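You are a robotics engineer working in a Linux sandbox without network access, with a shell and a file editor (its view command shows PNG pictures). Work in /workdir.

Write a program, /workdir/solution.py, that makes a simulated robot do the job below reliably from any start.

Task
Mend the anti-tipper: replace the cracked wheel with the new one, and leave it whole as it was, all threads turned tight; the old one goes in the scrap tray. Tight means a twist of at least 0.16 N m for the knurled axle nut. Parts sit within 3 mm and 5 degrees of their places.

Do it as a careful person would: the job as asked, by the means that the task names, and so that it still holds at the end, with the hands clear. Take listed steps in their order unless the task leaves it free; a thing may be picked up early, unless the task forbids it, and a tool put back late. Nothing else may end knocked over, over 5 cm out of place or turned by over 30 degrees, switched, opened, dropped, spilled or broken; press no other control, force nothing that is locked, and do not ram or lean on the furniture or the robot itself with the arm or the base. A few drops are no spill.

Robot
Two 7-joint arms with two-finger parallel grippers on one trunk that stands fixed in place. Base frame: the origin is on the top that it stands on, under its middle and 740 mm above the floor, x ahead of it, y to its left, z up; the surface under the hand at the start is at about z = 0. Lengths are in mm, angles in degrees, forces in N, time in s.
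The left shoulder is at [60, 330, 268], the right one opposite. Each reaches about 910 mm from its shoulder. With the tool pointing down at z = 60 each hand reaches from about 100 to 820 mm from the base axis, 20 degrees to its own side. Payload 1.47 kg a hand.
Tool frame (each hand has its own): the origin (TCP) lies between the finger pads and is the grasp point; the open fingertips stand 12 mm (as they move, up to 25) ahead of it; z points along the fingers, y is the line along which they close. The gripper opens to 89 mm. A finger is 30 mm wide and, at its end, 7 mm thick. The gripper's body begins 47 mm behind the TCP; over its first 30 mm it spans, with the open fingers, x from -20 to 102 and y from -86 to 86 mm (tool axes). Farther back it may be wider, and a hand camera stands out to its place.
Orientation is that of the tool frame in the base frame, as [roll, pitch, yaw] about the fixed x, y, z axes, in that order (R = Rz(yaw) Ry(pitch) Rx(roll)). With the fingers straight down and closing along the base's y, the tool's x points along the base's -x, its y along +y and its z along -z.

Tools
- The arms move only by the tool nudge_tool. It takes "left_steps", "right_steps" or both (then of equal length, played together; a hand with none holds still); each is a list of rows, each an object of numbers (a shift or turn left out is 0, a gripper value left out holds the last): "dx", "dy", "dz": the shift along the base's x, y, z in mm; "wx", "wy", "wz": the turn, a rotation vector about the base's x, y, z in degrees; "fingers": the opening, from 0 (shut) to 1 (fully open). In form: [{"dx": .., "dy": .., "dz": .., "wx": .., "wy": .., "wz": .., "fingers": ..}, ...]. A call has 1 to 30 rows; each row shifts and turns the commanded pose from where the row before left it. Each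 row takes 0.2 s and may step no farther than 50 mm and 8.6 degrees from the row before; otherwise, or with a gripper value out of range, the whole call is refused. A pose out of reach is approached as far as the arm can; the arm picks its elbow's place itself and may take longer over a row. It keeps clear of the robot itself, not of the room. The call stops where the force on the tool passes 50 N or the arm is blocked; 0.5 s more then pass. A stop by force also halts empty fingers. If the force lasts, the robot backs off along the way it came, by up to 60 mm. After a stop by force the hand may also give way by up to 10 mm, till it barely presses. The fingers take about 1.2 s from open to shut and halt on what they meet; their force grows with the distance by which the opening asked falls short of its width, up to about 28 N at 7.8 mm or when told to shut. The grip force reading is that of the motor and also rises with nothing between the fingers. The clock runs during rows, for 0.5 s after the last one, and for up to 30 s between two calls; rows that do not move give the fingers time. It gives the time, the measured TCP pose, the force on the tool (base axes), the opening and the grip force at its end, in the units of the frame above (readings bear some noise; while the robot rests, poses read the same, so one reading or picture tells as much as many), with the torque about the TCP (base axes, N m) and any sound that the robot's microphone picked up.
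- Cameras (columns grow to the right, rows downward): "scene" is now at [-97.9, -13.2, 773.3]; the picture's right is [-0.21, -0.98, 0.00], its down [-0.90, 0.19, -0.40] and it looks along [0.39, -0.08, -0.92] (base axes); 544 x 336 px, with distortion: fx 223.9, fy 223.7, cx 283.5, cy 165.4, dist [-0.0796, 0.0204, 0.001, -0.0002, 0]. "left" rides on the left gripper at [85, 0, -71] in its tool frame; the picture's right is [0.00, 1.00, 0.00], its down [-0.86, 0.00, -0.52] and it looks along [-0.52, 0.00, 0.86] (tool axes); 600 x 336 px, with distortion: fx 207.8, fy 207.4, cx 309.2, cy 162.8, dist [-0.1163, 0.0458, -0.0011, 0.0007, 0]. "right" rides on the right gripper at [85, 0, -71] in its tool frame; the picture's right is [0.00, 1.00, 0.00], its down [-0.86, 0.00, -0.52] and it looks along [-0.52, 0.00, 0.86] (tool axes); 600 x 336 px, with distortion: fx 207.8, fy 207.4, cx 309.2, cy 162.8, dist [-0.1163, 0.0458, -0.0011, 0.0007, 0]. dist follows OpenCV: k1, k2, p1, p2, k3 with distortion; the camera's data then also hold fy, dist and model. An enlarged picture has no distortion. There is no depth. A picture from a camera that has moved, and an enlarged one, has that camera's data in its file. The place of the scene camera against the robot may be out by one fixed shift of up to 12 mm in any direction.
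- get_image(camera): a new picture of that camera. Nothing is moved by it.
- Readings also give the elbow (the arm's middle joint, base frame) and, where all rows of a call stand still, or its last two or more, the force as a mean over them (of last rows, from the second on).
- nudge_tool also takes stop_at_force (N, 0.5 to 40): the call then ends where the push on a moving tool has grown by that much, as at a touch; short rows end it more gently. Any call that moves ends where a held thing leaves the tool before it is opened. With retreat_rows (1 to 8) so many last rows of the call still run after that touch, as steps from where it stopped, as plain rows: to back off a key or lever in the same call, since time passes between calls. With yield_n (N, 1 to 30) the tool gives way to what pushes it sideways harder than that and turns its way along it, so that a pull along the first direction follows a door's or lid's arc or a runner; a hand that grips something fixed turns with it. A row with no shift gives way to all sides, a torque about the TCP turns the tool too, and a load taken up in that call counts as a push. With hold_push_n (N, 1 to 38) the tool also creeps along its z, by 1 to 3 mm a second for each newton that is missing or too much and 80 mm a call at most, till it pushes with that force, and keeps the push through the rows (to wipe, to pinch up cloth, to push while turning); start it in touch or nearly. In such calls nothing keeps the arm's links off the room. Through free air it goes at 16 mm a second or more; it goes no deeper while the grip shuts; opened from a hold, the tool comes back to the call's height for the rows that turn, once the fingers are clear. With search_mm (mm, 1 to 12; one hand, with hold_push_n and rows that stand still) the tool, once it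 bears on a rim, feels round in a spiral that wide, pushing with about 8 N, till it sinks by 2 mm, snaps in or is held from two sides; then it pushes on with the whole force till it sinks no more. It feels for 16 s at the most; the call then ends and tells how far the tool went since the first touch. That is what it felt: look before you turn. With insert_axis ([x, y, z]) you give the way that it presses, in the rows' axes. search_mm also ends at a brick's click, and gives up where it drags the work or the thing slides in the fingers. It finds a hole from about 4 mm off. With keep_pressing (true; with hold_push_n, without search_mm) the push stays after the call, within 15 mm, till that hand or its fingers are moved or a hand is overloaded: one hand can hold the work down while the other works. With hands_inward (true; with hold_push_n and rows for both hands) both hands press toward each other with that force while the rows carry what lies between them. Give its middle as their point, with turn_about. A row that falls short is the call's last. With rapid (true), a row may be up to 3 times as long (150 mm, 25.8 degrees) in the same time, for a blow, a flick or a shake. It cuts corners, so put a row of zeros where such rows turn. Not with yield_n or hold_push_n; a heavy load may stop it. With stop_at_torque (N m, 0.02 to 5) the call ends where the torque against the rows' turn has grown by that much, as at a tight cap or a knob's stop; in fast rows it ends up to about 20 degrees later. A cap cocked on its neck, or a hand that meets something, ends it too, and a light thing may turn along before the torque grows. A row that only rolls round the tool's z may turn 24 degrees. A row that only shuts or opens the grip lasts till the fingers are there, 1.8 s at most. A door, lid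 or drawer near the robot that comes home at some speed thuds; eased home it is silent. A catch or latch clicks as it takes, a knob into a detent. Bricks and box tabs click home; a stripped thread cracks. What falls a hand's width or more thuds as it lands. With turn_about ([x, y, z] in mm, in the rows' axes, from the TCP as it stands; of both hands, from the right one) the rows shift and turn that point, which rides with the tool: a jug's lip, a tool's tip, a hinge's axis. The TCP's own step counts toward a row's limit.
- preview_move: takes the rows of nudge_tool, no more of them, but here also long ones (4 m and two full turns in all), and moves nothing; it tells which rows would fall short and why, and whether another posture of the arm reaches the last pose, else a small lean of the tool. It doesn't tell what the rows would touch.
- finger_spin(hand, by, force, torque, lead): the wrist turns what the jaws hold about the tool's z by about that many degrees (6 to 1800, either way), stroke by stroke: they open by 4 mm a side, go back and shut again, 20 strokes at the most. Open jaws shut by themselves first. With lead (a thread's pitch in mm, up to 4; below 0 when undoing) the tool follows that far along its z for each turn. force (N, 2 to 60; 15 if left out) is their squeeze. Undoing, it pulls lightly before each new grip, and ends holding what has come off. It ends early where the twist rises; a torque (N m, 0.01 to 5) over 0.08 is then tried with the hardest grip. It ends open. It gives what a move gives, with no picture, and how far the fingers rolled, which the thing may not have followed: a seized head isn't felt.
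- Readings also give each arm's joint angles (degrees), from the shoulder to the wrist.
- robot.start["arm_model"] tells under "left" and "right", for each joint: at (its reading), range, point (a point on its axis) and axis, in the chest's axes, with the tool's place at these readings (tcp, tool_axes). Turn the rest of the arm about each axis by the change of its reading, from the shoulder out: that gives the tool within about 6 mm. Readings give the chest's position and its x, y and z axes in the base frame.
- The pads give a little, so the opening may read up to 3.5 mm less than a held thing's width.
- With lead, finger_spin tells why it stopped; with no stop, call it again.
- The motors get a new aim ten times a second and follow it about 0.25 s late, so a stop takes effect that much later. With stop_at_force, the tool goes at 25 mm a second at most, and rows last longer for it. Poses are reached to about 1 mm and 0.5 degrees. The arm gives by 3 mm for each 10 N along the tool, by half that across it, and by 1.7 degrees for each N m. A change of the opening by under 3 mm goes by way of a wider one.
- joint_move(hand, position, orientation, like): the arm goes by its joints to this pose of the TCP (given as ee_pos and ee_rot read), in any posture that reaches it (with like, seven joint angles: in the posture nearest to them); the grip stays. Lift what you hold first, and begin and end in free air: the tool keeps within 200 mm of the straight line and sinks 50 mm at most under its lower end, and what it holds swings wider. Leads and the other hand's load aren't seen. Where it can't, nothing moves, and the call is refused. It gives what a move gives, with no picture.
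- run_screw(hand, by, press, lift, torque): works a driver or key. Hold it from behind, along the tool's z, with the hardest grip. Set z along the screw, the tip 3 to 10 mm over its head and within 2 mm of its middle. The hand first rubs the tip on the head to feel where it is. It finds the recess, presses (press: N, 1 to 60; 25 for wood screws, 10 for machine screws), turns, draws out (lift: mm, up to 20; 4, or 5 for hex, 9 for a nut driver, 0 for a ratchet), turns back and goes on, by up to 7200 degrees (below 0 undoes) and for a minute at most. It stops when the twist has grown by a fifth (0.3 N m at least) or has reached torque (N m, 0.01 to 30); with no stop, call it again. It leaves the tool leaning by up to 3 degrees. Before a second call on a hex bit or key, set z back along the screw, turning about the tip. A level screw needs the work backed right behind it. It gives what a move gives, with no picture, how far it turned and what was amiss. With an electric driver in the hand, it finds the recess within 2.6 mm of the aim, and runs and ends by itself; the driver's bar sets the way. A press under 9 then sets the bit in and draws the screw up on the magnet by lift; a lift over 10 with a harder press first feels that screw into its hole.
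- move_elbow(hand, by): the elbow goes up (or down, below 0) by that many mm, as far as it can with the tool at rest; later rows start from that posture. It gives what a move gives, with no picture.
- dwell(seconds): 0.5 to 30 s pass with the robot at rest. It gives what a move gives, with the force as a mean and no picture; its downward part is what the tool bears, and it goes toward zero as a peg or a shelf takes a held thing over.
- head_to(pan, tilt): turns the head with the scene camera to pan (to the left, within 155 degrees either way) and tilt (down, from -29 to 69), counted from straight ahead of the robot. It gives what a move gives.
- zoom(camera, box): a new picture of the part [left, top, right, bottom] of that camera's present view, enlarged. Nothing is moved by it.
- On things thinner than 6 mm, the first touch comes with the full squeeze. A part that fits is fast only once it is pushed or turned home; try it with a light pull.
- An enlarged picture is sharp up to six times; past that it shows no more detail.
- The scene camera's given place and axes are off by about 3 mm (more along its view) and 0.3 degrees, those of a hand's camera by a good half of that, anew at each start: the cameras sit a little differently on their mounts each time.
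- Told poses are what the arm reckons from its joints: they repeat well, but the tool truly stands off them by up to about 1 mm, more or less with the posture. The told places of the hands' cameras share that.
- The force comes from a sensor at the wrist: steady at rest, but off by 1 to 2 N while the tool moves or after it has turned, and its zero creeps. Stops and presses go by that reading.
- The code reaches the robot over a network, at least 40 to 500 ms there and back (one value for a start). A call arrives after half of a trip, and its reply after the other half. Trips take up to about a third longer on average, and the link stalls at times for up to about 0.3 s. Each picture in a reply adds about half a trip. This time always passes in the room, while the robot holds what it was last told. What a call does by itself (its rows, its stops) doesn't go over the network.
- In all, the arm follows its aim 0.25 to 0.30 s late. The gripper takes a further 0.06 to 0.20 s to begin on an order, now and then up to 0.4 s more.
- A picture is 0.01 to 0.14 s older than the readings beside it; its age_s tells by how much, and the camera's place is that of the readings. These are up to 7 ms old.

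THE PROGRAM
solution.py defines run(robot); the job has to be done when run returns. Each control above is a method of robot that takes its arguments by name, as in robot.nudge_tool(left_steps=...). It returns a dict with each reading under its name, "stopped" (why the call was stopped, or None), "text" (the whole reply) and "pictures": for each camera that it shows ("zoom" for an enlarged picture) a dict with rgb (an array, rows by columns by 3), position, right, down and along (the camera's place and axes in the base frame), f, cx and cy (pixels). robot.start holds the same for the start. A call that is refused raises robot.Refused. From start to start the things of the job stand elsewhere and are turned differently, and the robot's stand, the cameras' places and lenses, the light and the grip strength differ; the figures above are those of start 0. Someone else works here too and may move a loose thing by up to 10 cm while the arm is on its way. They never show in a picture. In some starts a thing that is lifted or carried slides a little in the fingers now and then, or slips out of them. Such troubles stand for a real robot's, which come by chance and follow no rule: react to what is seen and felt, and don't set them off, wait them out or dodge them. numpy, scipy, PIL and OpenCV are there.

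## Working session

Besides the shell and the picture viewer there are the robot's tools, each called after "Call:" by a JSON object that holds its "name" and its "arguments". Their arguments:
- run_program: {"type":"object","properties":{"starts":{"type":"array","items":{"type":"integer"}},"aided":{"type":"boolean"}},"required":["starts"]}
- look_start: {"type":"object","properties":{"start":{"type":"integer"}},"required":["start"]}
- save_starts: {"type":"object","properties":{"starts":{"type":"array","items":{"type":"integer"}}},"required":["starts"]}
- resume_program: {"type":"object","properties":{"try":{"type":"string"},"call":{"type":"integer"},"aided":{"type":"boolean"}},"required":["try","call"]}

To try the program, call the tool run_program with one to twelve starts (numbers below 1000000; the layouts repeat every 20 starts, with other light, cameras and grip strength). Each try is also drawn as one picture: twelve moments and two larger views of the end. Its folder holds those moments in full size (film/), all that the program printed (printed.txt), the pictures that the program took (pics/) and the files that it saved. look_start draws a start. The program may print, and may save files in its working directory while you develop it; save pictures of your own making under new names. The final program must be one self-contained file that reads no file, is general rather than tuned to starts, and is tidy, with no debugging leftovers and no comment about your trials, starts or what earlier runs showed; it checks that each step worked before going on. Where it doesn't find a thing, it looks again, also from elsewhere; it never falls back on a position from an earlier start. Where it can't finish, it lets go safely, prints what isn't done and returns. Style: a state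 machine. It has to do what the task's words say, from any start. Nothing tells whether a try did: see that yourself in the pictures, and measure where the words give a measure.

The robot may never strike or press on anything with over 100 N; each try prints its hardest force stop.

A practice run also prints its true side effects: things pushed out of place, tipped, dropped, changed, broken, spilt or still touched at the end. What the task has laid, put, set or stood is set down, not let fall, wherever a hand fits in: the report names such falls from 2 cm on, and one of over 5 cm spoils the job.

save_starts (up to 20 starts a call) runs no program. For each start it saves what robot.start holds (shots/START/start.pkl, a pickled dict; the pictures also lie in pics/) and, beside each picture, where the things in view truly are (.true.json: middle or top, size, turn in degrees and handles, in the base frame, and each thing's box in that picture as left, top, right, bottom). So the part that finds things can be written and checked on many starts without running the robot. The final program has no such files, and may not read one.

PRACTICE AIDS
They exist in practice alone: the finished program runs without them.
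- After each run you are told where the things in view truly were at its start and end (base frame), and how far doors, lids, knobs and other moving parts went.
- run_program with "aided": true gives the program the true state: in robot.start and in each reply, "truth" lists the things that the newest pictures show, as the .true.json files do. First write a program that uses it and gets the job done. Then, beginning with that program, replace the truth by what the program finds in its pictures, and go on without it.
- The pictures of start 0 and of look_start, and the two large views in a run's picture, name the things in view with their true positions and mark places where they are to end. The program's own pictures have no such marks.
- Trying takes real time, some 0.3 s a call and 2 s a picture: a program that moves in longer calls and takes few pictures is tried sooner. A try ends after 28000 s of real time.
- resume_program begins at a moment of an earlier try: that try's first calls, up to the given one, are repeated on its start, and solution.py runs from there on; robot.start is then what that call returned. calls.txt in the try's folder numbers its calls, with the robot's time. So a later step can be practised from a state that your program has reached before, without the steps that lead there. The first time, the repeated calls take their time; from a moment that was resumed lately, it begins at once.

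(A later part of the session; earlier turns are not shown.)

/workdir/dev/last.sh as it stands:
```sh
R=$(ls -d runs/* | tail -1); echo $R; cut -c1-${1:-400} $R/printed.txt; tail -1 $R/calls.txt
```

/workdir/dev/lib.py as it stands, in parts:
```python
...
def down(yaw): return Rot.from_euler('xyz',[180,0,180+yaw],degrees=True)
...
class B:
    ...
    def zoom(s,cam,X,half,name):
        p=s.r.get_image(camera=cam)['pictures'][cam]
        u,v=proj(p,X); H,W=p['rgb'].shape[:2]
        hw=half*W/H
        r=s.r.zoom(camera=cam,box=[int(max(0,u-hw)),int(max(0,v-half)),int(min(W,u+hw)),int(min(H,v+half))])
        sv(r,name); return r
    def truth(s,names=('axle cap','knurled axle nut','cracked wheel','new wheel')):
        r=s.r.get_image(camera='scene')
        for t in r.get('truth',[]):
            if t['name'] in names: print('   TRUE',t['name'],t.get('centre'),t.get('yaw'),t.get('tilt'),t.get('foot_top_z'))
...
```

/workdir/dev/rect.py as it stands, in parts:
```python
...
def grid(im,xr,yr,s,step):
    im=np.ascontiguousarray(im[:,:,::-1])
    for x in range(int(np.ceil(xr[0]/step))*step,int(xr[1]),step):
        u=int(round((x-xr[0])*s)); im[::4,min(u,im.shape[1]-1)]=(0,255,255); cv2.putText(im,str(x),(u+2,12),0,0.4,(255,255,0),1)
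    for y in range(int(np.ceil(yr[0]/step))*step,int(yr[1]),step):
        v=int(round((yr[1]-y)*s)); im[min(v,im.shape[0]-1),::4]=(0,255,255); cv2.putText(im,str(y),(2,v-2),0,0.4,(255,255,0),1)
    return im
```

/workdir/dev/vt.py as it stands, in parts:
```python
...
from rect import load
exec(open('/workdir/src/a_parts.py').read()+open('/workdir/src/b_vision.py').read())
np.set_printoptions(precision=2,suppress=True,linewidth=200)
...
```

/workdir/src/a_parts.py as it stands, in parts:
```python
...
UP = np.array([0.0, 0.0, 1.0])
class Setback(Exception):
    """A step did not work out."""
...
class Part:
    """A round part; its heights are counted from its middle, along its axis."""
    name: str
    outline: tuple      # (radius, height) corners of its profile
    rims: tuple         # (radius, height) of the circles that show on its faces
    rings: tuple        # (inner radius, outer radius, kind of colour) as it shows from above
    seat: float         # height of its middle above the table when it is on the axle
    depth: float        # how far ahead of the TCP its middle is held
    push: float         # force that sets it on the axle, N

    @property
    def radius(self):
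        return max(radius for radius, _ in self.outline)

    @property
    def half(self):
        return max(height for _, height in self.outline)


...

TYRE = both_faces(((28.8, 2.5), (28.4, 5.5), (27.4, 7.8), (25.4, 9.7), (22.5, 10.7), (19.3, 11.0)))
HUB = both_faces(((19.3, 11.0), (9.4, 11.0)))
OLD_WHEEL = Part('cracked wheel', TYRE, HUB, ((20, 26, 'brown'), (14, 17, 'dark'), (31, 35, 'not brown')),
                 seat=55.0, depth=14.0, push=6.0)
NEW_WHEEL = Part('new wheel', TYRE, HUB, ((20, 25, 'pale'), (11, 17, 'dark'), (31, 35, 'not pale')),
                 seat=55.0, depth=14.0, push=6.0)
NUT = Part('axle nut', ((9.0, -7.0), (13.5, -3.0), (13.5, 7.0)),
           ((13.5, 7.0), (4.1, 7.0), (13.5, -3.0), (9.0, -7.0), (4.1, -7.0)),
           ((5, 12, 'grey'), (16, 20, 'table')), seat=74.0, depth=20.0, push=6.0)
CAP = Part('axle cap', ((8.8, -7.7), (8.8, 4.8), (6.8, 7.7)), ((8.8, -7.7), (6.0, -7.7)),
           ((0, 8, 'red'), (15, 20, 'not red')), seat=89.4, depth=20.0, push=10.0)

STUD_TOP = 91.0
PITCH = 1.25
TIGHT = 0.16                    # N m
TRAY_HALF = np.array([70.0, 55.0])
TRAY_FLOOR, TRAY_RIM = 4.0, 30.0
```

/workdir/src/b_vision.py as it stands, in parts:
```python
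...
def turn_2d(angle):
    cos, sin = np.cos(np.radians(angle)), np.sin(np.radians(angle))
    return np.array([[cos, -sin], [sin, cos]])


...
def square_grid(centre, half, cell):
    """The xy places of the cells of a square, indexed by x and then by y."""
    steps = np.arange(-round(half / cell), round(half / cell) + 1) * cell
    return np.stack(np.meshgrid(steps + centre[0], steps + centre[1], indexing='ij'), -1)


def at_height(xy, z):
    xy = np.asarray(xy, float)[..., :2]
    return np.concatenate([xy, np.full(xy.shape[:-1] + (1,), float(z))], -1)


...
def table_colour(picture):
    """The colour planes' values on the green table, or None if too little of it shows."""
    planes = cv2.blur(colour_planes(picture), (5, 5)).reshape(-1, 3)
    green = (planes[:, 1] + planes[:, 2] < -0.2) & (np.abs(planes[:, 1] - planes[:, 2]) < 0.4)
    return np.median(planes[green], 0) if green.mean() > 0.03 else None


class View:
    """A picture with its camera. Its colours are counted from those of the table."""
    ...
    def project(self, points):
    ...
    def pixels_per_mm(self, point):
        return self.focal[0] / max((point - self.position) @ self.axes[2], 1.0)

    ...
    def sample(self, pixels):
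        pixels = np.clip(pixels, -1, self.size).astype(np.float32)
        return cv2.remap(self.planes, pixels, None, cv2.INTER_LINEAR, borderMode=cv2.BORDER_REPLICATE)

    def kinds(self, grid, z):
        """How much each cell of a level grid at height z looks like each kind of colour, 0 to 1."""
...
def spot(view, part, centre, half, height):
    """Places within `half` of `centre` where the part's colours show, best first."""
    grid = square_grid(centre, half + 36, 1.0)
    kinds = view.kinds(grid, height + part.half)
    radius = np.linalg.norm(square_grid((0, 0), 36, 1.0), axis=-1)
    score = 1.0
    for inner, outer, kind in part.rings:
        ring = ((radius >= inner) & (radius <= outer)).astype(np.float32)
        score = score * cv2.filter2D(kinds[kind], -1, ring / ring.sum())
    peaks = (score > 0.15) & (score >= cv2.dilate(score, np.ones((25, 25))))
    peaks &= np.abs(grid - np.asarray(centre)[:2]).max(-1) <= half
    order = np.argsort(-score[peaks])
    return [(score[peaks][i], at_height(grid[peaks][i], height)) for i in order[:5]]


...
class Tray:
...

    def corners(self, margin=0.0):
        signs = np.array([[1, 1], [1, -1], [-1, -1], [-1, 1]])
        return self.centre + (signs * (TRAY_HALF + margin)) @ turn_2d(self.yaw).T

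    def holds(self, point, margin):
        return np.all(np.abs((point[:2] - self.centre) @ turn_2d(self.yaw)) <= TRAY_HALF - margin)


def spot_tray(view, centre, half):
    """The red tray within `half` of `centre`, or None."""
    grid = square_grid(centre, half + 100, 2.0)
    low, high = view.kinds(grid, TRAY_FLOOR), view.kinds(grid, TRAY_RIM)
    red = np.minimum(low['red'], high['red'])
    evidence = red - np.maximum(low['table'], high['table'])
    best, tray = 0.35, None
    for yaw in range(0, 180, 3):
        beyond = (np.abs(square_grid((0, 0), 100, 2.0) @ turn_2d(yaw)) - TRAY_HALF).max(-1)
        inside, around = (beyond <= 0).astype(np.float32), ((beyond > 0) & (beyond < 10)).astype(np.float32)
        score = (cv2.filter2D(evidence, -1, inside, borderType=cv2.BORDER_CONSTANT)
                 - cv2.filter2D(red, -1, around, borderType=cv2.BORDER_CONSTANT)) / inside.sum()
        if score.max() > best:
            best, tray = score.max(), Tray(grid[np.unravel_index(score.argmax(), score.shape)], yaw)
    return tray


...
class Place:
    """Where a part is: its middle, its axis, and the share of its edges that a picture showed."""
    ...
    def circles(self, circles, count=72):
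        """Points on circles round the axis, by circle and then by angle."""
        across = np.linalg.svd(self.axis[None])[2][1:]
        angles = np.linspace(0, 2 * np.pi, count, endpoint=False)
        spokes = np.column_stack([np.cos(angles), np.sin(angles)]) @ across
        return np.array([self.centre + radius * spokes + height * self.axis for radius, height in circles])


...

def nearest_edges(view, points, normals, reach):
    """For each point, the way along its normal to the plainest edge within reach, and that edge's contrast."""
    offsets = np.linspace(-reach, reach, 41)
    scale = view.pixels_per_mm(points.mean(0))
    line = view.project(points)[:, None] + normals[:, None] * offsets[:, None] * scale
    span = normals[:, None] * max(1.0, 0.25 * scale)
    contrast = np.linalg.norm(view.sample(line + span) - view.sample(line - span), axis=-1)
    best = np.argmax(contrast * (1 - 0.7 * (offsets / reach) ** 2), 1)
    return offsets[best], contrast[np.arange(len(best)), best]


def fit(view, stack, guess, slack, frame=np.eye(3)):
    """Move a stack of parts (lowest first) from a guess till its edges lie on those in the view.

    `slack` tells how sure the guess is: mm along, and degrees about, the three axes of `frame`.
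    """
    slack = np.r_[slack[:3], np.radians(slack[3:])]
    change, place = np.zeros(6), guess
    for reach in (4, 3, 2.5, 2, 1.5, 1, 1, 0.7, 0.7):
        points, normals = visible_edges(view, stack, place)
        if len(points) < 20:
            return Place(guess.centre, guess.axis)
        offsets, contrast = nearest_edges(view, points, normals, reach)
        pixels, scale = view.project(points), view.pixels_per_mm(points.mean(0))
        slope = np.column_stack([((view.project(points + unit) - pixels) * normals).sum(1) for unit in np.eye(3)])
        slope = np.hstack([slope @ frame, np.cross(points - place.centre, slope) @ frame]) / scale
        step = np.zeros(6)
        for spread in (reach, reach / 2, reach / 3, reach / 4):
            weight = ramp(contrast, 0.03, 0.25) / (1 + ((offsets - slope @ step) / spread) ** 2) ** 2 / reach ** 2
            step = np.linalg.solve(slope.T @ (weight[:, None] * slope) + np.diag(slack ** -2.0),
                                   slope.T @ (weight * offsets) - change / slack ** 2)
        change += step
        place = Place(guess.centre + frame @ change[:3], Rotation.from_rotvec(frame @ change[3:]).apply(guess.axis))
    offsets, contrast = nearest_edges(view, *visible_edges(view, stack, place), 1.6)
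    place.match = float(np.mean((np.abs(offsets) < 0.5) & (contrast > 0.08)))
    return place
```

Call:
{"name": "resume_program", "arguments": {"try": "runs/019_start9", "call": 4, "aided": true}}

```text
start 9: the program ran to its end; ended at 174 s after 859 calls; force stops 0; side effects: none; picture: runs/021_start9/film.png
truly, at the start (base frame, mm): new wheel middle [247.0, 115.0, 11.0], turned 51.0 degrees; knurled axle nut middle [200.0, 50.0, 74.0], turned -90.0 degrees; axle cap middle [200.0, 50.0, 89.0], turned -90.0 degrees; cracked wheel middle [200.0, 50.0, 55.0], turned -90.0 degrees; scrap tray top [32.0, 146.0, 4.0], turned 87.0 degrees; safety goggles middle [490.0, 380.0, 37.0], turned -96.0 degrees; angle bracket middle [385.0, 370.0, 30.0], turned -65.0 degrees; wheel leaflet middle [540.0, -1.0, 133.0], turned -94.0 degrees; sanding block middle [380.0, 520.0, 15.0], turned -78.0 degrees; glue bottle middle [480.0, 550.0, 88.0], turned -80.0 degrees; box of wood screws middle [615.0, 370.0, 26.0], turned -85.0 degrees; duct tape middle [600.0, 530.0, 24.0], turned -90.0 degrees
truly, at the end (base frame, mm): new wheel middle [247.0, 115.0, 11.0], turned 51.0 degrees; knurled axle nut middle [200.0, 50.0, 74.0], turned -90.0 degrees; axle cap middle [200.0, 50.0, 89.0], turned -90.0 degrees; cracked wheel middle [200.0, 50.0, 55.0], turned -90.0 degrees; scrap tray top [32.0, 146.0, 4.0], turned 87.0 degrees; angle bracket middle [385.0, 370.0, 30.0], turned -65.0 degrees; marker pen middle [385.0, -340.0, 9.0], turned -82.0 degrees; safety goggles middle [490.0, 380.0, 37.0], turned -96.0 degrees; nail brush middle [380.0, -490.0, 17.0], turned -100.0 degrees; sanding block middle [380.0, 520.0, 15.0], turned -78.0 degrees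; glue bottle middle [480.0, 550.0, 88.0], turned -80.0 degrees; masking tape middle [490.0, -290.0, 13.0], turned -90.0 degrees; spring clamp middle [502.0, -459.0, 12.0], turned -85.0 degrees; oil can middle [600.0, -459.0, 93.0], turned -75.0 degrees
[79, 227, 25.0] left
     0   24 |....vvvvvmm......    ...|
     0  -15 |.................    .m.|
     0  -30 |................m    mmm|
     0  -45 |...............mv    vmm|
     0  -60 |...............v.    vmm|
    15    0 |........mmm.....m    ...|
   -15    0 |....jj...........    .m.|
    15   15 |.....mvvvvmm.....    ...|
   -15   15 |...mvvvvm........    ...|
    15  -20 |...............vv    ...|
   -15  -20 |.................    vmm|
112 left hand would fall short: row #, # (row #: the arm would meet the robot's body; short by # mm and # degrees; no clear posture reaches the last pose from here)
31 left hand would fall short: row #, # (row #: joint #, # at its end (# is at the shoulder); short by # mm and # degrees; no clear posture reaches the last pose from here)
24 left hand would fall short: row #, # (row #: the arm would meet the robot's body; short by # mm and # degrees; no clear posture reaches the last pose from here; it does with the tool turned by [#, #, #] degrees about the base axes)
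[79, 227, 25.0] right
     0   24 |....    ................|
     0  -15 |....    ................|
     0  -30 |....    ................|
     0  -45 |....    ................|
     0  -60 |....    ...........vvvmm|
    15    0 |....    ................|
   -15    0 |....    ................|
    15   15 |....    ................|
   -15   15 |....    ................|
    15  -20 |....    ................|
   -15  -20 |....    ................|
141 right hand would fall short: row #, # (row #: the arm would meet the other arm; short by # mm and # degrees; no clear posture reaches the last pose from here)
34 right hand would fall short: row #, # (row #: the arm would meet the other arm; short by # mm and # degrees; no clear posture reaches the last pose from here; it does with the tool turned by [#, #, #] degrees about the base axes)
20 right hand would fall short: row #, # (row #: the arm would meet the other arm; short by # mm and # degrees; another posture of the arm reaches the last pose)
```

```bash
cd /workdir && sh dev/last.sh 270 | head -12
```

```text
runs/021_start9
[79, 227, 25.0] left
     0   24 |....vvvvvmm......    ...|
     0  -15 |.................    .m.|
     0  -30 |................m    mmm|
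     0  -45 |...............mv    vmm|
     0  -60 |...............v.    vmm|
    15    0 |........mmm.....m    ...|
   -15    0 |....jj...........    .m.|
    15   15 |.....mvvvvmm.....    ...|
   -15   15 |...mvvvvm........    ...|
    15  -20 |...............vv    ...|
```

```bash
cd /workdir && python3 - <<'E'
s=open('src/a_parts.py').read()
s=s.replace("""    rings: tuple        # (inner radius, outer radius, kind of colour) as it shows from above
""","""    rings: tuple        # (inner radius, outer radius, kind of colour) as it shows from above
    face: float         # height at which these rings lie
""")
s=s.replace("(19.3, 11.0), (9.4, 11.0)","(19.3, 10.6), (9.7, 11.2)").replace("(22.5, 10.7), (19.3, 11.0)","(22.5, 10.5), (19.3, 10.6)")
s=s.replace("seat=55.0,","face=11.0, seat=55.0,").replace("seat=74.0,","face=7.0, seat=74.0,").replace("seat=89.4, depth=20.0, push=10.0","face=0.0, seat=89.4, depth=20.0, push=14.0")
s=s.replace("""        return max(height for _, height in self.outline)
""","""        return max(height for _, height in self.outline + self.rims)

    @property
    def opening(self):
        return 2 * self.radius + 15
""")
s=s.replace("STUD_TOP = 91.0\n","STUD_TOP = 91.0\nTHREAD_LENGTH = 7.5             # how far above its seat the nut leaves the thread\n")
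open('src/a_parts.py','w').write(s)

s=open('src/b_vision.py').read()
s=s.replace("height + part.half)","height + part.face)")
s=s.replace('''def nearest_edges(view, points, normals, reach):''','''def contrast_at(view, pixels, normals, width):
    return np.linalg.norm(view.sample(pixels + normals * width) - view.sample(pixels - normals * width), axis=-1)


def best_shift(view, points, normals, reach):
    """The shift across the view, in mm, that lays the most points on edges."""
    scale = view.pixels_per_mm(points.mean(0))
    shifts = square_grid((0, 0), reach, 0.5).reshape(-1, 2)
    contrast = contrast_at(view, view.project(points) + shifts[:, None] * scale, normals, max(1.0, 0.5 * scale))
    return shifts[np.minimum(contrast, 0.5).mean(1).argmax()]


def nearest_edges(view, points, normals, reach):''')
s=s.replace('''    span = normals[:, None] * max(1.0, 0.25 * scale)
    contrast = np.linalg.norm(view.sample(line + span) - view.sample(line - span), axis=-1)
''','''    contrast = contrast_at(view, line, normals[:, None], max(1.0, 0.25 * scale))
''')
s=s.replace('''    for reach in (4, 3, 2.5, 2, 1.5, 1, 1, 0.7, 0.7):''','''    for reach in (None, 3, 2.5, 2, 1.5, 1, 1, 0.7, 0.7):''')
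s=s.replace('''        offsets, contrast = nearest_edges(view, points, normals, reach)
        pixels,''','''        if reach:
            offsets, contrast = nearest_edges(view, points, normals, reach)
        else:
            offsets, contrast, reach = normals @ best_shift(view, points, normals, 7), 1.0, 3
        pixels,''')
s+='''class Room:
    """How much room there is round the things on the table.

    Known things count with their own shapes. Whatever else hides the table from the scene camera
    counts as CLUTTER_TOP high, and as taller where it hides both a point and the table under it.
    """
    CLUTTER_TOP = 75.0
    LEVELS = np.array([0, 15, 30, 45, 60, CLUTTER_TOP + 1, 100, 130, 170])
    CELL = 3.0

    def __init__(self, view, axle, tray, lying):
        self.axle, self.tray, self.lying = axle, tray, lying
        self.grid = square_grid((200, 0), 480, self.CELL)
        self.eye = view.position
        clutter = (view.kinds(self.grid, 0)['table'] < 0.5).astype(np.uint8)
        known = [Place(at_height(axle, 0), UP).circles([(20, 0), (34, 44), (34, 68), (14, 100)])]
        known += [place.circles([(part.radius + 7, side * part.half) for side in (1, -1)])
                  for part, place in lying.items()]
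        known += [np.array([at_height(tray.corners(9), z) for z in (0, TRAY_RIM)])] if tray else []
        for points in known:
            cv2.fillConvexPoly(clutter, cv2.convexHull(self.shadow(points.reshape(-1, 3)).astype(np.int32)), 0)
        clutter = cv2.morphologyEx(clutter, cv2.MORPH_OPEN, np.ones((3, 3), np.uint8))
        taken, self.distances = np.zeros_like(clutter), []
        for level in self.LEVELS[::-1]:
            hidden = cv2.remap(clutter, self.shadow(at_height(self.grid, level)), None, cv2.INTER_NEAREST)
            taken = taken | (hidden & clutter if level > self.CLUTTER_TOP else hidden)
            outside, inside = (cv2.distanceTransform(mask, cv2.DIST_L2, 3) for mask in (1 - taken, taken))
            self.distances.insert(0, (outside - inside) * self.CELL)
        self.distances = np.array(self.distances)

    def shadow(self, points):
        """The cell (column, row) of the table that each point hides from the scene camera."""
        on_table = self.eye + (points - self.eye) * self.eye[2] / (self.eye[2] - points[..., 2:])
        return ((on_table[..., :2] - self.grid[0, 0]) / self.CELL)[..., ::-1].astype(np.float32)

    def clearance(self, points, ignore=None):
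        """Each point's distance from the nearest thing, leaving out one part."""
        level = np.clip(np.searchsorted(self.LEVELS, points[..., 2], 'right') - 1, 0, None)
        cell = np.clip(np.round((points[..., :2] - self.grid[0, 0]) / self.CELL), 0, len(self.grid) - 1).astype(int)
        clear = self.distances[level, cell[..., 0], cell[..., 1]]
        drums = [(place.centre, part.radius, place.centre[2] + part.half)
                 for part, place in self.lying.items() if part is not ignore]
        if ignore is None or ignore in self.lying:
            drums += [(self.axle, 30, NUT.seat), (self.axle, 14, CAP.seat + CAP.half)]
        for centre, radius, top in drums:
            aside = np.linalg.norm(points[..., :2] - centre[:2], axis=-1) - radius
            clear = np.minimum(clear, np.maximum(aside, points[..., 2] - top))
        if self.tray:
            aside = np.abs(self.tray.beyond(points) + 1.5) - 1.5
            clear = np.minimum(clear, np.maximum(aside, points[..., 2] - TRAY_RIM))
        return clear

    def free_spots(self):
        """Bare places on the table near the axle, the roomiest first."""
        points = at_height(self.grid[::4, ::4].reshape(-1, 2), 0)
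        points = points[(points[:, 0] > 140) & (np.abs(points[:, 1]) < 240)]
        clear = self.clearance(points)
        if self.tray:
            clear = np.minimum(clear, self.tray.beyond(points))
        score = np.minimum(clear, 60) - 0.1 * np.linalg.norm(points[:, :2] - self.axle, axis=1)
        return points[np.argsort(-score)]


'''
s=s.replace('''    def holds(self, point, margin):
        return np.all(np.abs((point[:2] - self.centre) @ turn_2d(self.yaw)) <= TRAY_HALF - margin)
''','''    def beyond(self, points):
        """How far points lie outside the tray's rim; below 0 inside it."""
        return (np.abs((points[..., :2] - self.centre) @ turn_2d(self.yaw)) - TRAY_HALF).max(-1)
''')
s=s.replace("beyond = (np.abs(square_grid((0, 0), 100, 2.0) @ turn_2d(yaw)) - TRAY_HALF).max(-1)","beyond = Tray(np.zeros(2), yaw).beyond(square_grid((0, 0), 100, 2.0))")
s=s.replace("def corners(self, margin=0.0)","def corners(self, margin)")
open('src/b_vision.py','w').write(s)
E
cat > src/c_arm.py <<'E'
# ---------------------------------------------------------------------------- moving

FULL_OPENING = 89.0
TRAVEL_Z = 140.0        # TCP height at which fingers and load clear the work
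WRIST_RANGE = 150.0     # the hand's heading stays this near to the arm's own direction


def orientation(pose):
    return Rotation.from_euler('xyz', pose[..., 3:] + [180, 0, 0], degrees=True)


def to_base(pose, points):
    return pose[:3] + orientation(pose).apply(points)


def with_z(pose, z):
    return np.r_[pose[:2], z, pose[3:]]


def pose_holding(centre, held, lean, heading):
    """The pose that brings the point `held` of the tool frame to `centre`."""
    angles = np.array([0.0, lean, heading])
    return np.r_[centre - orientation(np.r_[centre, angles]).apply(held), angles]


def near_angle(angle, reference):
    return reference + (angle - reference + 180) % 360 - 180


def fingertip(opening):
    """How far the fingertips stand ahead of the TCP."""
    return np.interp(opening, [30, 45, 57, 70, 89], [25.2, 23.8, 21.8, 18.6, 12.5])


def hand_points(part):
    """Points on the underside of the gripper as it works on the part, in the tool frame."""
    gap, tip = part.opening / 2, fingertip(2 * part.radius)
    faces = [(-15, 15, part.radius, gap + 7, tip), (-15, 15, gap + 7, gap + 14, tip - 12),
             (-15, 15, gap + 14, gap + 32, tip - 65), (-15, 15, gap + 32, gap + 50, tip - 85),
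             (-20, 102, 0, 52, -47), (-50, 110, 0, 52, -90), (-50, 50, 0, 50, -180)]
    return np.array([(x, side * y, z) for x0, x1, y0, y1, z in faces for side in (1, -1)
                     for x in np.linspace(x0, x1, 2 + int((x1 - x0) / 16))
                     for y in np.linspace(y0, y1, 2 + int((y1 - y0) / 16))])


def rows_between(start, goal, step, turn=8.2):
    count = max(np.linalg.norm(goal[:3] - start[:3]) / step, np.abs(goal[3:] - start[3:]).sum() / turn, 1)
    way = np.linspace(start, goal, int(np.ceil(count)) + 1)
    turned = orientation(way)
    steps = np.hstack([np.diff(way[:, :3], axis=0), (turned[1:] * turned[:-1].inv()).as_rotvec(degrees=True)])
    return [dict(zip(('dx', 'dy', 'dz', 'wx', 'wy', 'wz'), row)) for row in steps.tolist()]


class Camera:
    """A camera, with the colour that the table has in it and the error of its told place."""

    def __init__(self, robot, name):
        self.robot, self.name = robot, name
        self.table = np.array([4.7, -0.16, -0.2], np.float32)
        self.error = np.zeros(3)        # in the axes of what carries the camera
        self.carrier = np.eye(3)

    def wide(self):
        picture = self.robot.get_image(camera=self.name)['pictures'][self.name]
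        table = table_colour(picture)
        self.table = self.table if table is None else table
        return View(picture, self.table, -self.carrier @ self.error)

    def close_up(self, wide, centre, reach):
        """An enlarged view of all that lies within `reach` (x, y, z) of `centre` in the wide view."""
        corners = centre + (np.indices((2, 2, 2)).reshape(3, -1).T * 2 - 1) * reach
        pixels = np.clip(wide.project(corners), 0, wide.size)
        low, high = pixels.min(0), pixels.max(0)
        half = wide.size / 2 * np.clip(((high - low) / wide.size).max(), 1 / 6, 1)
        middle = np.clip((low + high) / 2, half, wide.size - half)
        reply = self.robot.zoom(camera=self.name, box=[int(edge) for edge in (*(middle - half), *(middle + half))])
        return View(reply['pictures']['zoom'], self.table, -self.carrier @ self.error)


class Arm:
    def __init__(self, robot, name):
        self.robot, self.name = robot, name
        model = robot.start['arm_model'][name]
        self.shoulder = np.array(model['point'][0][:2])
        self.wrist_sense = -np.sign(np.dot(model['axis'][6], model['tool_axes'][2]))
        self.home = np.array([300.0, np.sign(self.shoulder[1]) * 360, 350, 0, 0, 0])
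        self.camera = Camera(robot, name)
        self.reply = robot.start
        self.aim = self.pose        # the commanded pose
        self.load = None            # the part in the fingers
        self.axle = None            # where this arm finds the axle

    def read(self, key):
        return np.asarray(self.reply[f'{self.name}_{key}'], float)

    def bearing(self, point):
        return np.degrees(np.arctan2(point[1] - self.shoulder[1], point[0] - self.shoulder[0]))

    @property
    def pose(self):
        position, (roll, lean, heading) = self.read('ee_pos'), self.read('ee_rot')
        wound = self.bearing(position) + self.wrist_sense * self.read('joint angles')[6]
        return np.r_[position, near_angle(roll, 180) - 180, lean, near_angle(heading, wound)]

    def wound(self, pose):
        """The pose with its heading wound to suit this arm's wrist, or None if the wrist can't take it."""
        bearing = self.bearing(pose)
        heading = near_angle(pose[5], bearing)
        return np.r_[pose[:5], heading] if abs(heading - bearing) <= WRIST_RANGE else None

    def look(self, centre=None, reach=None):
        """The hand camera's wide view, or its close-up of a place."""
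        self.camera.carrier = orientation(self.pose).as_matrix()
        wide = self.camera.wide()
        return wide if centre is None else self.camera.close_up(wide, centre, reach)

    def holds(self, part):
        return abs(self.read('opening') + 1 - 2 * part.radius) < 3.5

    def nudge(self, rows, **options):
        """Play rows; tells whether they ran without a stop."""
        self.reply = self.robot.nudge_tool(**{f'{self.name}_steps': rows}, **options)
        if self.reply['stopped']:
            self.aim = self.pose
        if self.load and not self.holds(self.load):
            part, self.load = self.load, None
            raise Setback(f'the {part.name} has left the fingers')
        return not self.reply['stopped']

    def move(self, goal, step=None, **options):
        """Go straight to a pose; tells whether the hand got there."""
        rows = rows_between(self.aim, goal, step or (20 if self.load else 45))
        free = all(self.nudge(rows[i:i + 30], **options) for i in range(0, len(rows), 30))
        miss = np.abs(self.pose - goal)
        arrived = free and miss[:3].max() < 5 and miss[3:].max() < 3
        self.aim = goal if arrived else self.pose
        return arrived

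    def go(self, *way, **options):
        for goal in way:
            if np.abs(goal - self.aim).max() > 0.2 and not self.move(goal, **options):
                raise Setback(f'the {self.name} hand was held up')

    def ease_to(self, goal):
        self.go(goal, step=5, stop_at_force=6)

    def rise(self):
        self.go(with_z(self.aim, max(self.aim[2], TRAVEL_Z)))

    def open(self, opening):
        self.load = None
        self.nudge([{'fingers': min(opening / FULL_OPENING, 1.0)}])

    def grip(self, part):
        self.nudge([{'fingers': 0.0}])
        if not self.holds(part):
            self.open(part.opening)
            raise Setback(f'the fingers missed the {part.name}')
        self.load = part

    def spin(self, by, **options):
        self.load = None
        self.reply = self.robot.finger_spin(hand=self.name, by=by, lead=float(np.sign(by) * PITCH), **options)
        self.aim = self.pose
        return self.reply['text']

    def twist(self):
        """The torque on the hand about the vertical, N m."""
        return float(self.read('wrist_torque')[2])

    def reaches(self, way):
        rows = [row for a, b in zip([self.aim, *way], way) for row in rows_between(a, b, 600, 120)]
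        return 'every row is in reach' in self.robot.preview_move(**{f'{self.name}_steps': rows})['text']

    def route_over(self, goal):
        """A way to travel height over the pose, from which the hand can get down to it; or None.

        The way is the direct one if that is in reach, or else one round the front of the trunk.
        """
        over = with_z(goal, max(goal[2], TRAVEL_Z))
        up = with_z(self.aim, max(self.aim[2], over[2]))
        front = np.r_[230, np.clip(goal[1], -150, 150), over[2], 0, 0, goal[5]]
        ways = [up, with_z(goal, up[2]), over], [up, with_z(front, up[2]), front, over]
        return next((way for way in ways if self.reaches([*way, goal])), None)

    def go_home(self):
        if np.abs(self.aim - self.home).max() > 1:
            self.rise()
            self.go(*(self.route_over(self.home) or [with_z(self.aim, self.home[2]), self.home]))


E
cat > src/d_job.py <<'E'
# ---------------------------------------------------------------------------- the job

HEADINGS = range(-180, 180, 15)
LEANS = (0, 12, -12, 24, -24, -45, -60)
GOOD_MATCH = 0.6
ATTEMPTS = 6
WORK_CENTRE, WORK_REACH = np.array([200.0, 20.0, 0.0]), np.array([230.0, 340.0, 0.0])


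class State(Enum):
    SURVEY = 'find the work'
    CAP_OFF = 'take off the cap'
    NUT_OFF = 'take off the nut'
    SCRAP = 'lay the cracked wheel in the scrap tray'
    WHEEL_ON = 'put on the new wheel'
    NUT_ON = 'put on the nut'
    TIGHTEN = 'tighten the nut'
    CAP_ON = 'put on the cap'
    CHECK = 'check the finished work'
    DONE = auto()


class Job:
    def __init__(self, robot):
        self.robot = robot
        self.arms = [Arm(robot, 'left'), Arm(robot, 'right')]
        self.scene = Camera(robot, 'scene')
        self.axle = self.tray = self.room = None
        self.mounted = [OLD_WHEEL, NUT, CAP]
        self.last_seen = {}     # part: where it last was, off the axle
        self.doubtful = None    # a part that may or may not be on the axle
        self.decoys = []        # (part, place) of things that only look like a part
        self.blocked = []       # poses that could not be got down to

    # ------------------------------------------------------------------ looking

    def survey(self):
        """Move the hands out of the scene camera's way and map the table."""
        for arm in self.arms:
            arm.go_home()
        view = self.scene.close_up(self.scene.wide(), WORK_CENTRE, WORK_REACH)
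        self.tray = spot_tray(view, WORK_CENTRE, 360) or self.tray
        lying = {}
        for part in {NEW_WHEEL, *self.last_seen} - set(self.mounted):
            places = self.candidates(view, part, WORK_CENTRE, 420)
            if places:
                lying[part] = Place(places[0], UP)
        if self.axle is not None:
            self.room = Room(view, self.axle, self.tray, lying)
        return view

    def candidates(self, view, part, centre, half):
        """Where the part may be lying, the likeliest first."""
        known = self.last_seen.get(part, centre)
        found = [(score - np.linalg.norm(place[:2] - known[:2]) / 1000, place)
                 for score, place in spot(view, part, centre, half, part.half)
                 if not any(other is part and np.linalg.norm(place - decoy) < 20 for other, decoy in self.decoys)]
        return [place for _, place in sorted(found, key=lambda pair: -pair[0])]

    def see_lying(self, arm, part, centre):
        """The part's exact place on the table near `centre`, or None."""
        wide = arm.look()
        for guess in self.candidates(wide, part, centre, 120)[:2]:
            view = arm.camera.close_up(wide, guess, part.radius + 8)
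            place = fit(view, [part], Place(guess, UP), (8, 8, 0.3, 0.5, 0.5, 0.1))
            if place.match > GOOD_MATCH:
                self.last_seen[part] = place.centre
                return place
        return None

    def see_on_axle(self, arm, part):
        """The part's exact place on the axle, at whatever height, or None."""
        view = arm.look(at_height(arm.axle, part.seat + 5), part.radius + 6)
        places = [fit(view, [part], Place(at_height(arm.axle, z), UP), (0.4, 0.4, 8, 2, 2, 0.1))
                  for z in np.arange(part.seat, STUD_TOP + part.half, 10)]
        places = [place for place in places if place.match > GOOD_MATCH and place.centre[2] > part.seat - 4
                  and np.linalg.norm(place.centre[:2] - arm.axle) < 3]
        return max(places, key=lambda place: place.match, default=None)

    def see_held(self, arm):
        """The exact place of the part in the fingers."""
        part, pose = arm.load, arm.pose
        frame = orientation(pose).as_matrix()
        guess = Place(to_base(pose, [0, 0, part.depth]), UP)
        place = fit(arm.look(guess.centre, part.radius + 8), [part], guess, (5, 0.5, 3, 2, 10, 2), frame)
        return place if place.match > GOOD_MATCH else None

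    def calibrate(self, arm):
        """Look at the axle from two opposite sides; that tells both its place and the camera's error."""
        sightings = []
        for side in (-90, 90):
            poses = [np.r_[self.axle, TRAVEL_Z, 0, 0, side + turn] for turn in (0, 15, -15, 30, -30)]
            self.travel(*self.plan(poses, CAP, [arm], in_order=True))
            rough = spot(arm.look(), OLD_WHEEL, self.axle, 40, OLD_WHEEL.seat)
            if not rough:
                raise Setback('the axle is not where the scene camera showed it')
            view = arm.look(rough[0][1] + 10 * UP, 36)
            place = fit(view, self.mounted, Place(rough[0][1], UP), (8, 8, 4, 0.3, 0.3, 0.1))
            if place.match < GOOD_MATCH:
                raise Setback('the wheel, nut and cap do not show clearly')
            sightings.append((place.centre, arm.camera.carrier))
        terms = np.vstack([np.hstack([np.eye(3)[:, :2], carrier]) for _, carrier in sightings])
        values = np.concatenate([centre - OLD_WHEEL.seat * UP for centre, _ in sightings])
        answer = np.linalg.lstsq(terms, values, rcond=None)[0]
        arm.axle, arm.camera.error = answer[:2], arm.camera.error + answer[2:]

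    # ------------------------------------------------------------------ planning

    def plan(self, poses, part, arms, in_order=False):
        """Of the poses and arms, the pair in reach that leaves the most room; and the way there."""
        outline = hand_points(part)
        options = []
        for rank, pose in enumerate(poses):
            points = to_base(pose, outline)
            if points[:, 2].min() < 0.5:
                continue
            crowding = np.sum(np.clip(10 - self.room.clearance(points, part), 0, 20) ** 2) / 100
            failed = sum(np.abs(pose[:3] - other[:3]).max() < 12 and abs(near_angle(pose[5] - other[5], 0)) < 25
                         for other in self.blocked)
            for arm in arms:
                goal = arm.wound(pose)
                if goal is not None:
                    effort = (abs(goal[4]) / 4 + abs(goal[5] - arm.aim[5]) / 100
                              + 3 * (goal[1] * arm.shoulder[1] < 0))
                    options.append((rank if in_order else crowding + effort + 50 * failed, arm, goal))
        for _, arm, goal in sorted(options, key=lambda option: option[0])[:300]:
            way = arm.route_over(goal)
            if way:
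                return arm, goal, way
        raise Setback(f'no hand can reach the place for the {part.name}')

    @staticmethod
    def travel(arm, goal, way):
        arm.go(*way)
        return arm, goal

    @staticmethod
    def poses_at(centres, part, leans=(0,), held=None):
        """Poses that hold the part's middle at one of the centres, with the fingertips off the table."""
        poses = []
        for centre in centres:
            for lean in leans:
                corner = fingertip(2 * part.radius) * np.cos(np.radians(lean)) + 15 * abs(np.sin(np.radians(lean)))
                for heading in HEADINGS:
                    pose = pose_holding(centre, [0, 0, part.depth] if held is None else held, lean, heading)
                    poses.append(with_z(pose, max(pose[2], corner + 2)))
        return poses

    def axle_pose(self, arm, part, z):
        """The pose in which this arm, as it is headed now, holds the part on the axle at height z."""
        return pose_holding(at_height(arm.axle, z), [0, 0, part.depth], 0, arm.aim[5])

    def over_axle(self, part, arms):
        """Bring one of the arms over the axle, headed so that it can work on the part there."""
        arm, _ = self.travel(*self.plan(self.poses_at([at_height(self.axle, part.seat)], part), part, arms))
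        arm.go(with_z(self.axle_pose(arm, part, part.seat), TRAVEL_Z))
        return arm

    def tray_poses(self):
        along = turn_2d(self.tray.yaw)[:, 0]
        centres = [at_height(self.tray.centre + shift * along, TRAY_FLOOR + OLD_WHEEL.half) for shift in (0, 18, -18)]
        return self.poses_at(centres, OLD_WHEEL, LEANS[:5])

    def free_spot(self, part):
        spots = self.room.free_spots()
        return next(at_height(spot, part.half) for spot in spots
                    if all(np.linalg.norm(spot[:2] - pose[:2]) > 50 for pose in self.blocked))

    # ------------------------------------------------------------------ handling

    def get_down(self, arm, goal):
        try:
            arm.ease_to(goal)
        except Setback:
            self.blocked.append(goal)
            raise

    def close_in(self, arm, part):
        """From over the axle, bring the open fingers round the part there."""
        arm.open(part.opening)
        place = self.see_on_axle(arm, part)
        if place is None:
            self.doubtful = part
            raise Setback(f'the {part.name} does not show on the axle')
        arm.ease_to(self.axle_pose(arm, part, place.centre[2]))
        return place

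    def lift_off(self, arm):
        part = self.doubtful = arm.load
        arm.go(with_z(arm.aim, STUD_TOP + part.half + part.depth + 8), step=4, stop_at_force=20)
        arm.rise()
        self.mounted.remove(part)
        self.last_seen[part] = arm.pose[:3]

    def pick_up(self, part):
        """Take the part from the table, following it if it was moved."""
        if part not in self.room.lying:
            raise Setback(f'the {part.name} does not show on the table')
        centre, arms = self.room.lying[part].centre, self.arms
        for _ in range(4):
            arm, goal = self.travel(*self.plan(self.poses_at([centre], part, LEANS), part, arms))
            arm.open(part.opening)
            arms, planned = [arm], centre
            for gap in (2 * part.half + 10, 0):
                place = self.see_lying(arm, part, centre)
                if place is None:
                    self.decoys.append((part, centre))
                    raise Setback(f'the {part.name} is not where it was seen')
                centre = place.centre
                if np.linalg.norm(centre - planned) > 10:
                    break
                self.get_down(arm, goal + np.r_[centre - planned + gap * UP, 0, 0, 0])
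            else:
                arm.grip(part)
                self.doubtful = part
                arm.rise()
                return arm
            self.room.lying[part] = place
        raise Setback(f'the {part.name} keeps moving')

    def set_down(self, arm, goal):
        """Lower the load till it bears at about this pose, and let go."""
        part = arm.load
        self.last_seen[part] = goal[:3]
        self.get_down(arm, with_z(goal, goal[2] + 14))
        if arm.move(with_z(goal, goal[2] - 8), step=2, stop_at_force=3):
            raise Setback(f'nothing bears the {part.name}')
        arm.open(part.opening)
        arm.rise()
        self.doubtful = None

    def set_aside(self, arm, lean=0):
        part = arm.load
        poses = self.poses_at([self.free_spot(part)], part, [lean])
        self.set_down(*self.travel(*self.plan(poses, part, [arm])))
        if self.see_lying(arm, part, self.last_seen[part]) is None:
            print(f'The {part.name} does not show where it was set down.')

    def arm_for_aside(self, part):
        return self.plan(self.poses_at([self.free_spot(part)], part), part, self.arms)[0]

    def fetch(self, part):
        """Bring the part over the axle, held upright; returns the arm and the part's place."""
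        for _ in range(4):
            self.survey()
            arm = self.pick_up(part)
            if abs(arm.aim[4]) < 3:
                self.over_axle(part, [arm])
                place = self.see_held(arm)
                if place and place.tilt < 5 and np.linalg.norm(place.centre - to_base(arm.pose, [0, 0, part.depth])) < 7:
                    return arm, place
            self.set_aside(arm, round(arm.aim[4]))
        raise Setback(f'the {part.name} does not sit square in the fingers')

    def put_on(self, part, height):
        """Set the part on the axle with its middle at `height`, and look that it is there."""
        if part in self.mounted:
            arm = self.over_axle(part, self.arms)
            below = self.close_in(arm, part).centre[2] - arm.aim[2]
            arm.grip(part)
        else:
            arm, place = self.fetch(part)
            below = place.centre[2] - arm.pose[2]
            mouth = place.centre - part.half * place.axis
            arm.go(np.r_[arm.pose[:2] + arm.axle - mouth[:2], arm.aim[2:]])
        self.doubtful = part
        arm.move(with_z(arm.aim, height - below), step=3, stop_at_force=3)
        for _ in range(3):
            arm.nudge([{'dz': 0.0}] * 10, hold_push_n=part.push, search_mm=4)
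            arm.aim = arm.pose
            if arm.pose[2] + below < height + 2.5:
                break
        else:
            raise Setback(f'the {part.name} does not go down on the axle')
        arm.open(part.opening)
        place = self.see_on_axle(arm, part)
        if place is None or place.centre[2] > height + 1.3 or place.tilt > 5:
            raise Setback(f'the {part.name} does not sit in its place')
        if part not in self.mounted:
            self.mounted.append(part)
        self.doubtful = None
        return arm

    def let_go_safely(self, arm):
        """Set down what the hand holds, if anything, and lift the hand clear."""
        if arm.load:
            part = arm.load
            if arm.move(with_z(arm.aim, max(arm.aim[2], TRAVEL_Z)), step=4, stop_at_force=20):
                try:
                    self.set_aside(arm, round(arm.aim[4]))
                except Setback:
                    if arm.load:
                        arm.move(with_z(arm.aim, 0), step=4, stop_at_force=3)
            arm.open(part.opening)
        elif arm.read('opening') < 30:
            arm.open(arm.read('opening') + 15)
        arm.rise()

    def recover(self):
        """After a setback: free the hands, and find out whether the part in doubt is on the axle."""
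        for arm in self.arms:
            self.let_go_safely(arm)
        part = self.doubtful
        if part:
            for arm in self.arms:
                arm.go_home()
            there = self.see_on_axle(self.over_axle(part, self.arms), part)
            self.mounted = [other for other in self.mounted if other is not part] + [part] * bool(there)
            self.last_seen.setdefault(part, at_height(self.axle, 0))
            self.doubtful = None

    # ------------------------------------------------------------------ the states

    def find_work(self):
        self.robot.head_to(pan=0, tilt=67)
        view = self.survey()
        found = spot(view, OLD_WHEEL, WORK_CENTRE, 400, OLD_WHEEL.seat)
        if not found:
            raise Setback('the cracked wheel does not show')
        self.axle = found[0][1][:2]
        self.decoys = [(part, place) for part in (CAP, NUT)
                       for _, place in spot(view, part, WORK_CENTRE, 420, part.half)
                       if np.linalg.norm(place[:2] - self.axle) > 80]
        self.room = Room(view, self.axle, self.tray, {})
        for arm in self.arms:
            self.calibrate(arm)
            arm.go_home()
        exact = np.mean([arm.axle for arm in self.arms], 0)
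        self.scene.error[:2] += self.axle - exact
        self.axle = exact
        return State.CAP_OFF

    def take_off_cap(self):
        if CAP in self.mounted:
            self.survey()
            arm = self.over_axle(CAP, [self.arm_for_aside(CAP)])
            self.close_in(arm, CAP)
            arm.grip(CAP)
            self.lift_off(arm)
            self.set_aside(arm)
        return State.NUT_OFF

    def take_off_nut(self):
        if NUT in self.mounted:
            self.survey()
            arm = self.over_axle(NUT, [self.arm_for_aside(NUT)])
            for _ in range(8):
                self.close_in(arm, NUT)
                if 'come off' in arm.spin(-720, force=60):
                    break
            else:
                raise Setback('the nut does not come off')
            arm.grip(NUT)
            self.lift_off(arm)
            self.set_aside(arm)
        return State.SCRAP

    def scrap_wheel(self):
        self.survey()
        if self.tray is None:
            raise Setback('the scrap tray does not show')
        if OLD_WHEEL in self.mounted:
            arm = self.over_axle(OLD_WHEEL, [self.plan(self.tray_poses(), OLD_WHEEL, self.arms)[0]])
            self.close_in(arm, OLD_WHEEL)
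            arm.grip(OLD_WHEEL)
            self.lift_off(arm)
        elif self.wheel_in_tray():
            return State.CHECK if CAP in self.mounted else State.WHEEL_ON
        else:
            arm = self.pick_up(OLD_WHEEL)
        for _ in range(4):
            _, goal = self.travel(*self.plan(self.tray_poses(), OLD_WHEEL, [arm]))
            planned = self.tray
            self.tray = self.room.tray = spot_tray(arm.look(), planned.centre, 120) or planned
            if np.linalg.norm(self.tray.centre - planned.centre) < 8:
                self.set_down(arm, goal + np.r_[self.tray.centre - planned.centre, 0, 0, 0, 0])
                return State.SCRAP
        raise Setback('the scrap tray keeps moving')

    def wheel_in_tray(self):
        place = self.room.lying.get(OLD_WHEEL)
        return place is not None and self.tray.beyond(place.centre) < -OLD_WHEEL.radius + 6

    def put_on_wheel(self):
        self.put_on(NEW_WHEEL, NEW_WHEEL.seat)
        return State.NUT_ON

    def put_on_nut(self):
        self.put_on(NUT, NUT.seat + THREAD_LENGTH)
        return State.TIGHTEN

    def tighten_nut(self):
        if NUT not in self.mounted:
            return State.NUT_ON
        arm = min(self.arms, key=lambda arm: np.linalg.norm(arm.aim[:2] - self.axle))
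        self.over_axle(NUT, [arm])
        for _ in range(8):
            self.close_in(arm, NUT)
            if 'twist' in arm.spin(720, force=30, torque=0.25):
                break
        if self.close_in(arm, NUT).centre[2] > NUT.seat + 1.3:
            arm.spin(-360, force=60)
            raise Setback('the nut does not run down its thread')
        self.over_axle(NUT, [arm])
        self.close_in(arm, NUT)
        idle = arm.twist()
        arm.grip(NUT)
        peak = idle
        for _ in range(10):
            arm.move(arm.aim - [0, 0, 0, 0, 0, 4])
            peak = max(peak, arm.twist())
        arm.open(NUT.opening)
        twist = peak - max(idle, arm.twist())
        if twist < TIGHT + 0.03:
            raise Setback(f'the nut took only {twist:.2f} N m')
        print(f'The nut is tight: {twist:.2f} N m.')
        return State.CAP_ON

    def put_on_cap(self):
        self.put_on(CAP, CAP.seat)
        return State.CHECK

    def check(self):
        self.survey()
        if not self.wheel_in_tray():
            return State.SCRAP
        arm = self.over_axle(CAP, self.arms)
        seat = at_height(arm.axle, NEW_WHEEL.seat)
        place = fit(arm.look(seat + 10 * UP, 36), [NEW_WHEEL, NUT, CAP], Place(seat, UP), (1, 1, 3, 2, 2, 0.1))
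        arm.go_home()
        if place.match < GOOD_MATCH or np.linalg.norm(place.centre - seat) > 3 or place.tilt > 5:
            raise Setback('the wheel, nut and cap do not show in their places')
        return State.DONE

    def run(self):
        steps = {State.SURVEY: self.find_work, State.CAP_OFF: self.take_off_cap, State.NUT_OFF: self.take_off_nut,
                 State.SCRAP: self.scrap_wheel, State.WHEEL_ON: self.put_on_wheel, State.NUT_ON: self.put_on_nut,
                 State.TIGHTEN: self.tighten_nut, State.CAP_ON: self.put_on_cap, State.CHECK: self.check}
        visits = dict.fromkeys(steps, 0)
        state, upset = State.SURVEY, False
        while state is not State.DONE and visits[state] < ATTEMPTS:
            visits[state] += 1
            try:
                if upset:
                    self.recover()
                state, upset = steps[state](), False
            except (Setback, self.robot.Refused) as trouble:
                print(f'While trying to {state.value}: {trouble}.')
                upset = True
        if state is State.DONE:
            print('The anti-tipper is mended.')
        else:
            self.give_up(list(steps)[list(steps).index(state):])

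    def give_up(self, left_over):
        for arm in self.arms:
            try:
                self.let_go_safely(arm)
                arm.go_home()
            except (Setback, self.robot.Refused) as trouble:
                print(f'While moving clear: {trouble}.')
        print('Not done:', '; '.join(state.value for state in left_over))


def run(robot):
    Job(robot).run()
E
cat > src/z_dev.py <<'E'


# ---- development only: logging against the truth
import json as _json, traceback as _tb
_LOG=open('log.txt','w',buffering=1); _REC=[]
_NAMES={'cracked wheel':'cracked wheel','new wheel':'new wheel','axle nut':'knurled axle nut','axle cap':'axle cap'}
np.set_printoptions(precision=1,suppress=True,linewidth=200)
class _Proxy:
    def __init__(s,r): s._r=r; s.n=0; s.t=0; s.truth={}; s.start=r.start; s.Refused=r.Refused; s.pv=0; s.pic=None
    def __getattr__(s,name):
        f=getattr(s._r,name)
        def call(**k):
            s.n+=1
            r=f(**k)
            if name=='preview_move': s.pv+=1; return r
            s.t=r.get('time',s.t)
            if name in('get_image','zoom'):
                s.pic=s.n; s.truth={}
                for t in r.get('truth',[]):
                    if 'centre' in t: s.truth[t['name']]=t
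            else:
                ex=[l[:150] for l in r['text'].split('\n') if not l.startswith(('left','right','chest','head','time'))]
                h=k.get('hand') or ('left' if 'left_steps' in k else 'right')
                if ex or name!='nudge_tool': log(name,h,{a:b for a,b in k.items() if 'steps' not in a and a!='hand'},r[h+'_ee_pos'],r[h+'_ee_rot'],'op',r[h+'_opening'],'F',r[h+'_ft_force'],ex)
            return r
        return call
def log(*a): print('%4d %6.1f'%(_P.n,_P.t),*a,file=_LOG)
def _true(part):
    t=_P.truth.get(_NAMES[part.name]); return t
_fit=fit
def fit(view,stack,guess,slack,frame=np.eye(3)):
    p=_fit(view,stack,guess,slack,frame); t=_true(stack[0])
    _REC.append(dict(pic=_P.pic,stack=[q.name for q in stack],pos=view.position.tolist(),table=[float(x) for x in _P.table],guess=guess.centre.tolist(),gaxis=guess.axis.tolist(),slack=list(slack),frame=frame.tolist(),centre=p.centre.tolist(),axis=p.axis.tolist(),match=p.match,true=t))
    log('  fit',stack[0].name,len(stack),p.centre,'tilt %.1f m %.2f'%(p.tilt,p.match),*(('ERR',p.centre-t['centre'],'true tilt',t['tilt']) if t else ()))
    return p
_Vi=View.__init__
def _vi(s,p,table,shift): _P.table=table; _Vi(s,p,table,shift)
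View.__init__=_vi
def _wrap(name,after=None):
    f=getattr(Job,name)
    def g(s,*a,**k):
        if not after: log('>',name,*[getattr(x,'name',x) for x in a])
        r=f(s,*a,**k)
        if after: after(s,r,*a)
        return r
    setattr(Job,name,g)
def _pl(s,r,poses,part,*a):
    log('  plan',part.name,r[0].name,r[1],'via' if len(r[2])>3 else '','previews',_P.pv,'clear %.0f'%s.room.clearance(to_base(r[1],hand_points(part)),part).min()); _P.pv=0
def _sv(s,r):
    t=_P.truth.get('scrap tray')
    log('  survey tray',s.tray,t and (t['centre'],t['yaw']),*([(p.name,pl.centre[:2],_true(p) and (_true(p)['centre'],_true(p)['tilt'])) for p,pl in s.room.lying.items()] if s.room else []))
    if s.room:
        for p in s.last_seen:
            if p not in s.room.lying and p not in s.mounted: log('  NOT SEEN',p.name,_true(p))
_wrap('plan',_pl); _wrap('survey',_sv); _wrap('calibrate',lambda s,r,arm: log('  calibrated',arm.name,arm.axle,arm.camera.error))
for _n in 'find_work take_off_cap take_off_nut scrap_wheel put_on_wheel put_on_nut tighten_nut put_on_cap check recover pick_up set_aside'.split(): _wrap(_n)
_Si=Setback.__init__
def _si(s,*a): Exception.__init__(s,*a); log('SETBACK',*a)
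Setback.__init__=_si
_st=spot_tray
def spot_tray(view,centre,half):
    r=_st(view,centre,half); t=_P.truth.get('scrap tray')
    if half<200: log('  tray',r,t and (t['centre'],t['yaw']))
    return r
def run(robot):
    global _P
    _P=_Proxy(robot)
    try: Job(_P).run()
    finally: _json.dump(_REC,open('fits.json','w'))
E
cat > dev/mk.sh <<'E'
cd /workdir; cat src/a_parts.py src/b_vision.py src/c_arm.py src/d_job.py > final.py
if [ "$1" = final ]; then cp final.py solution.py; else cat final.py src/z_dev.py $1 > solution.py; fi
python3 -c "import ast;ast.parse(open('/workdir/solution.py').read())"; wc -l final.py
E
sh dev/mk.sh; python3 -m pyflakes final.py 2>&1 | head
```

```text
1028 final.py
python3.13: No module named pyflakes
```

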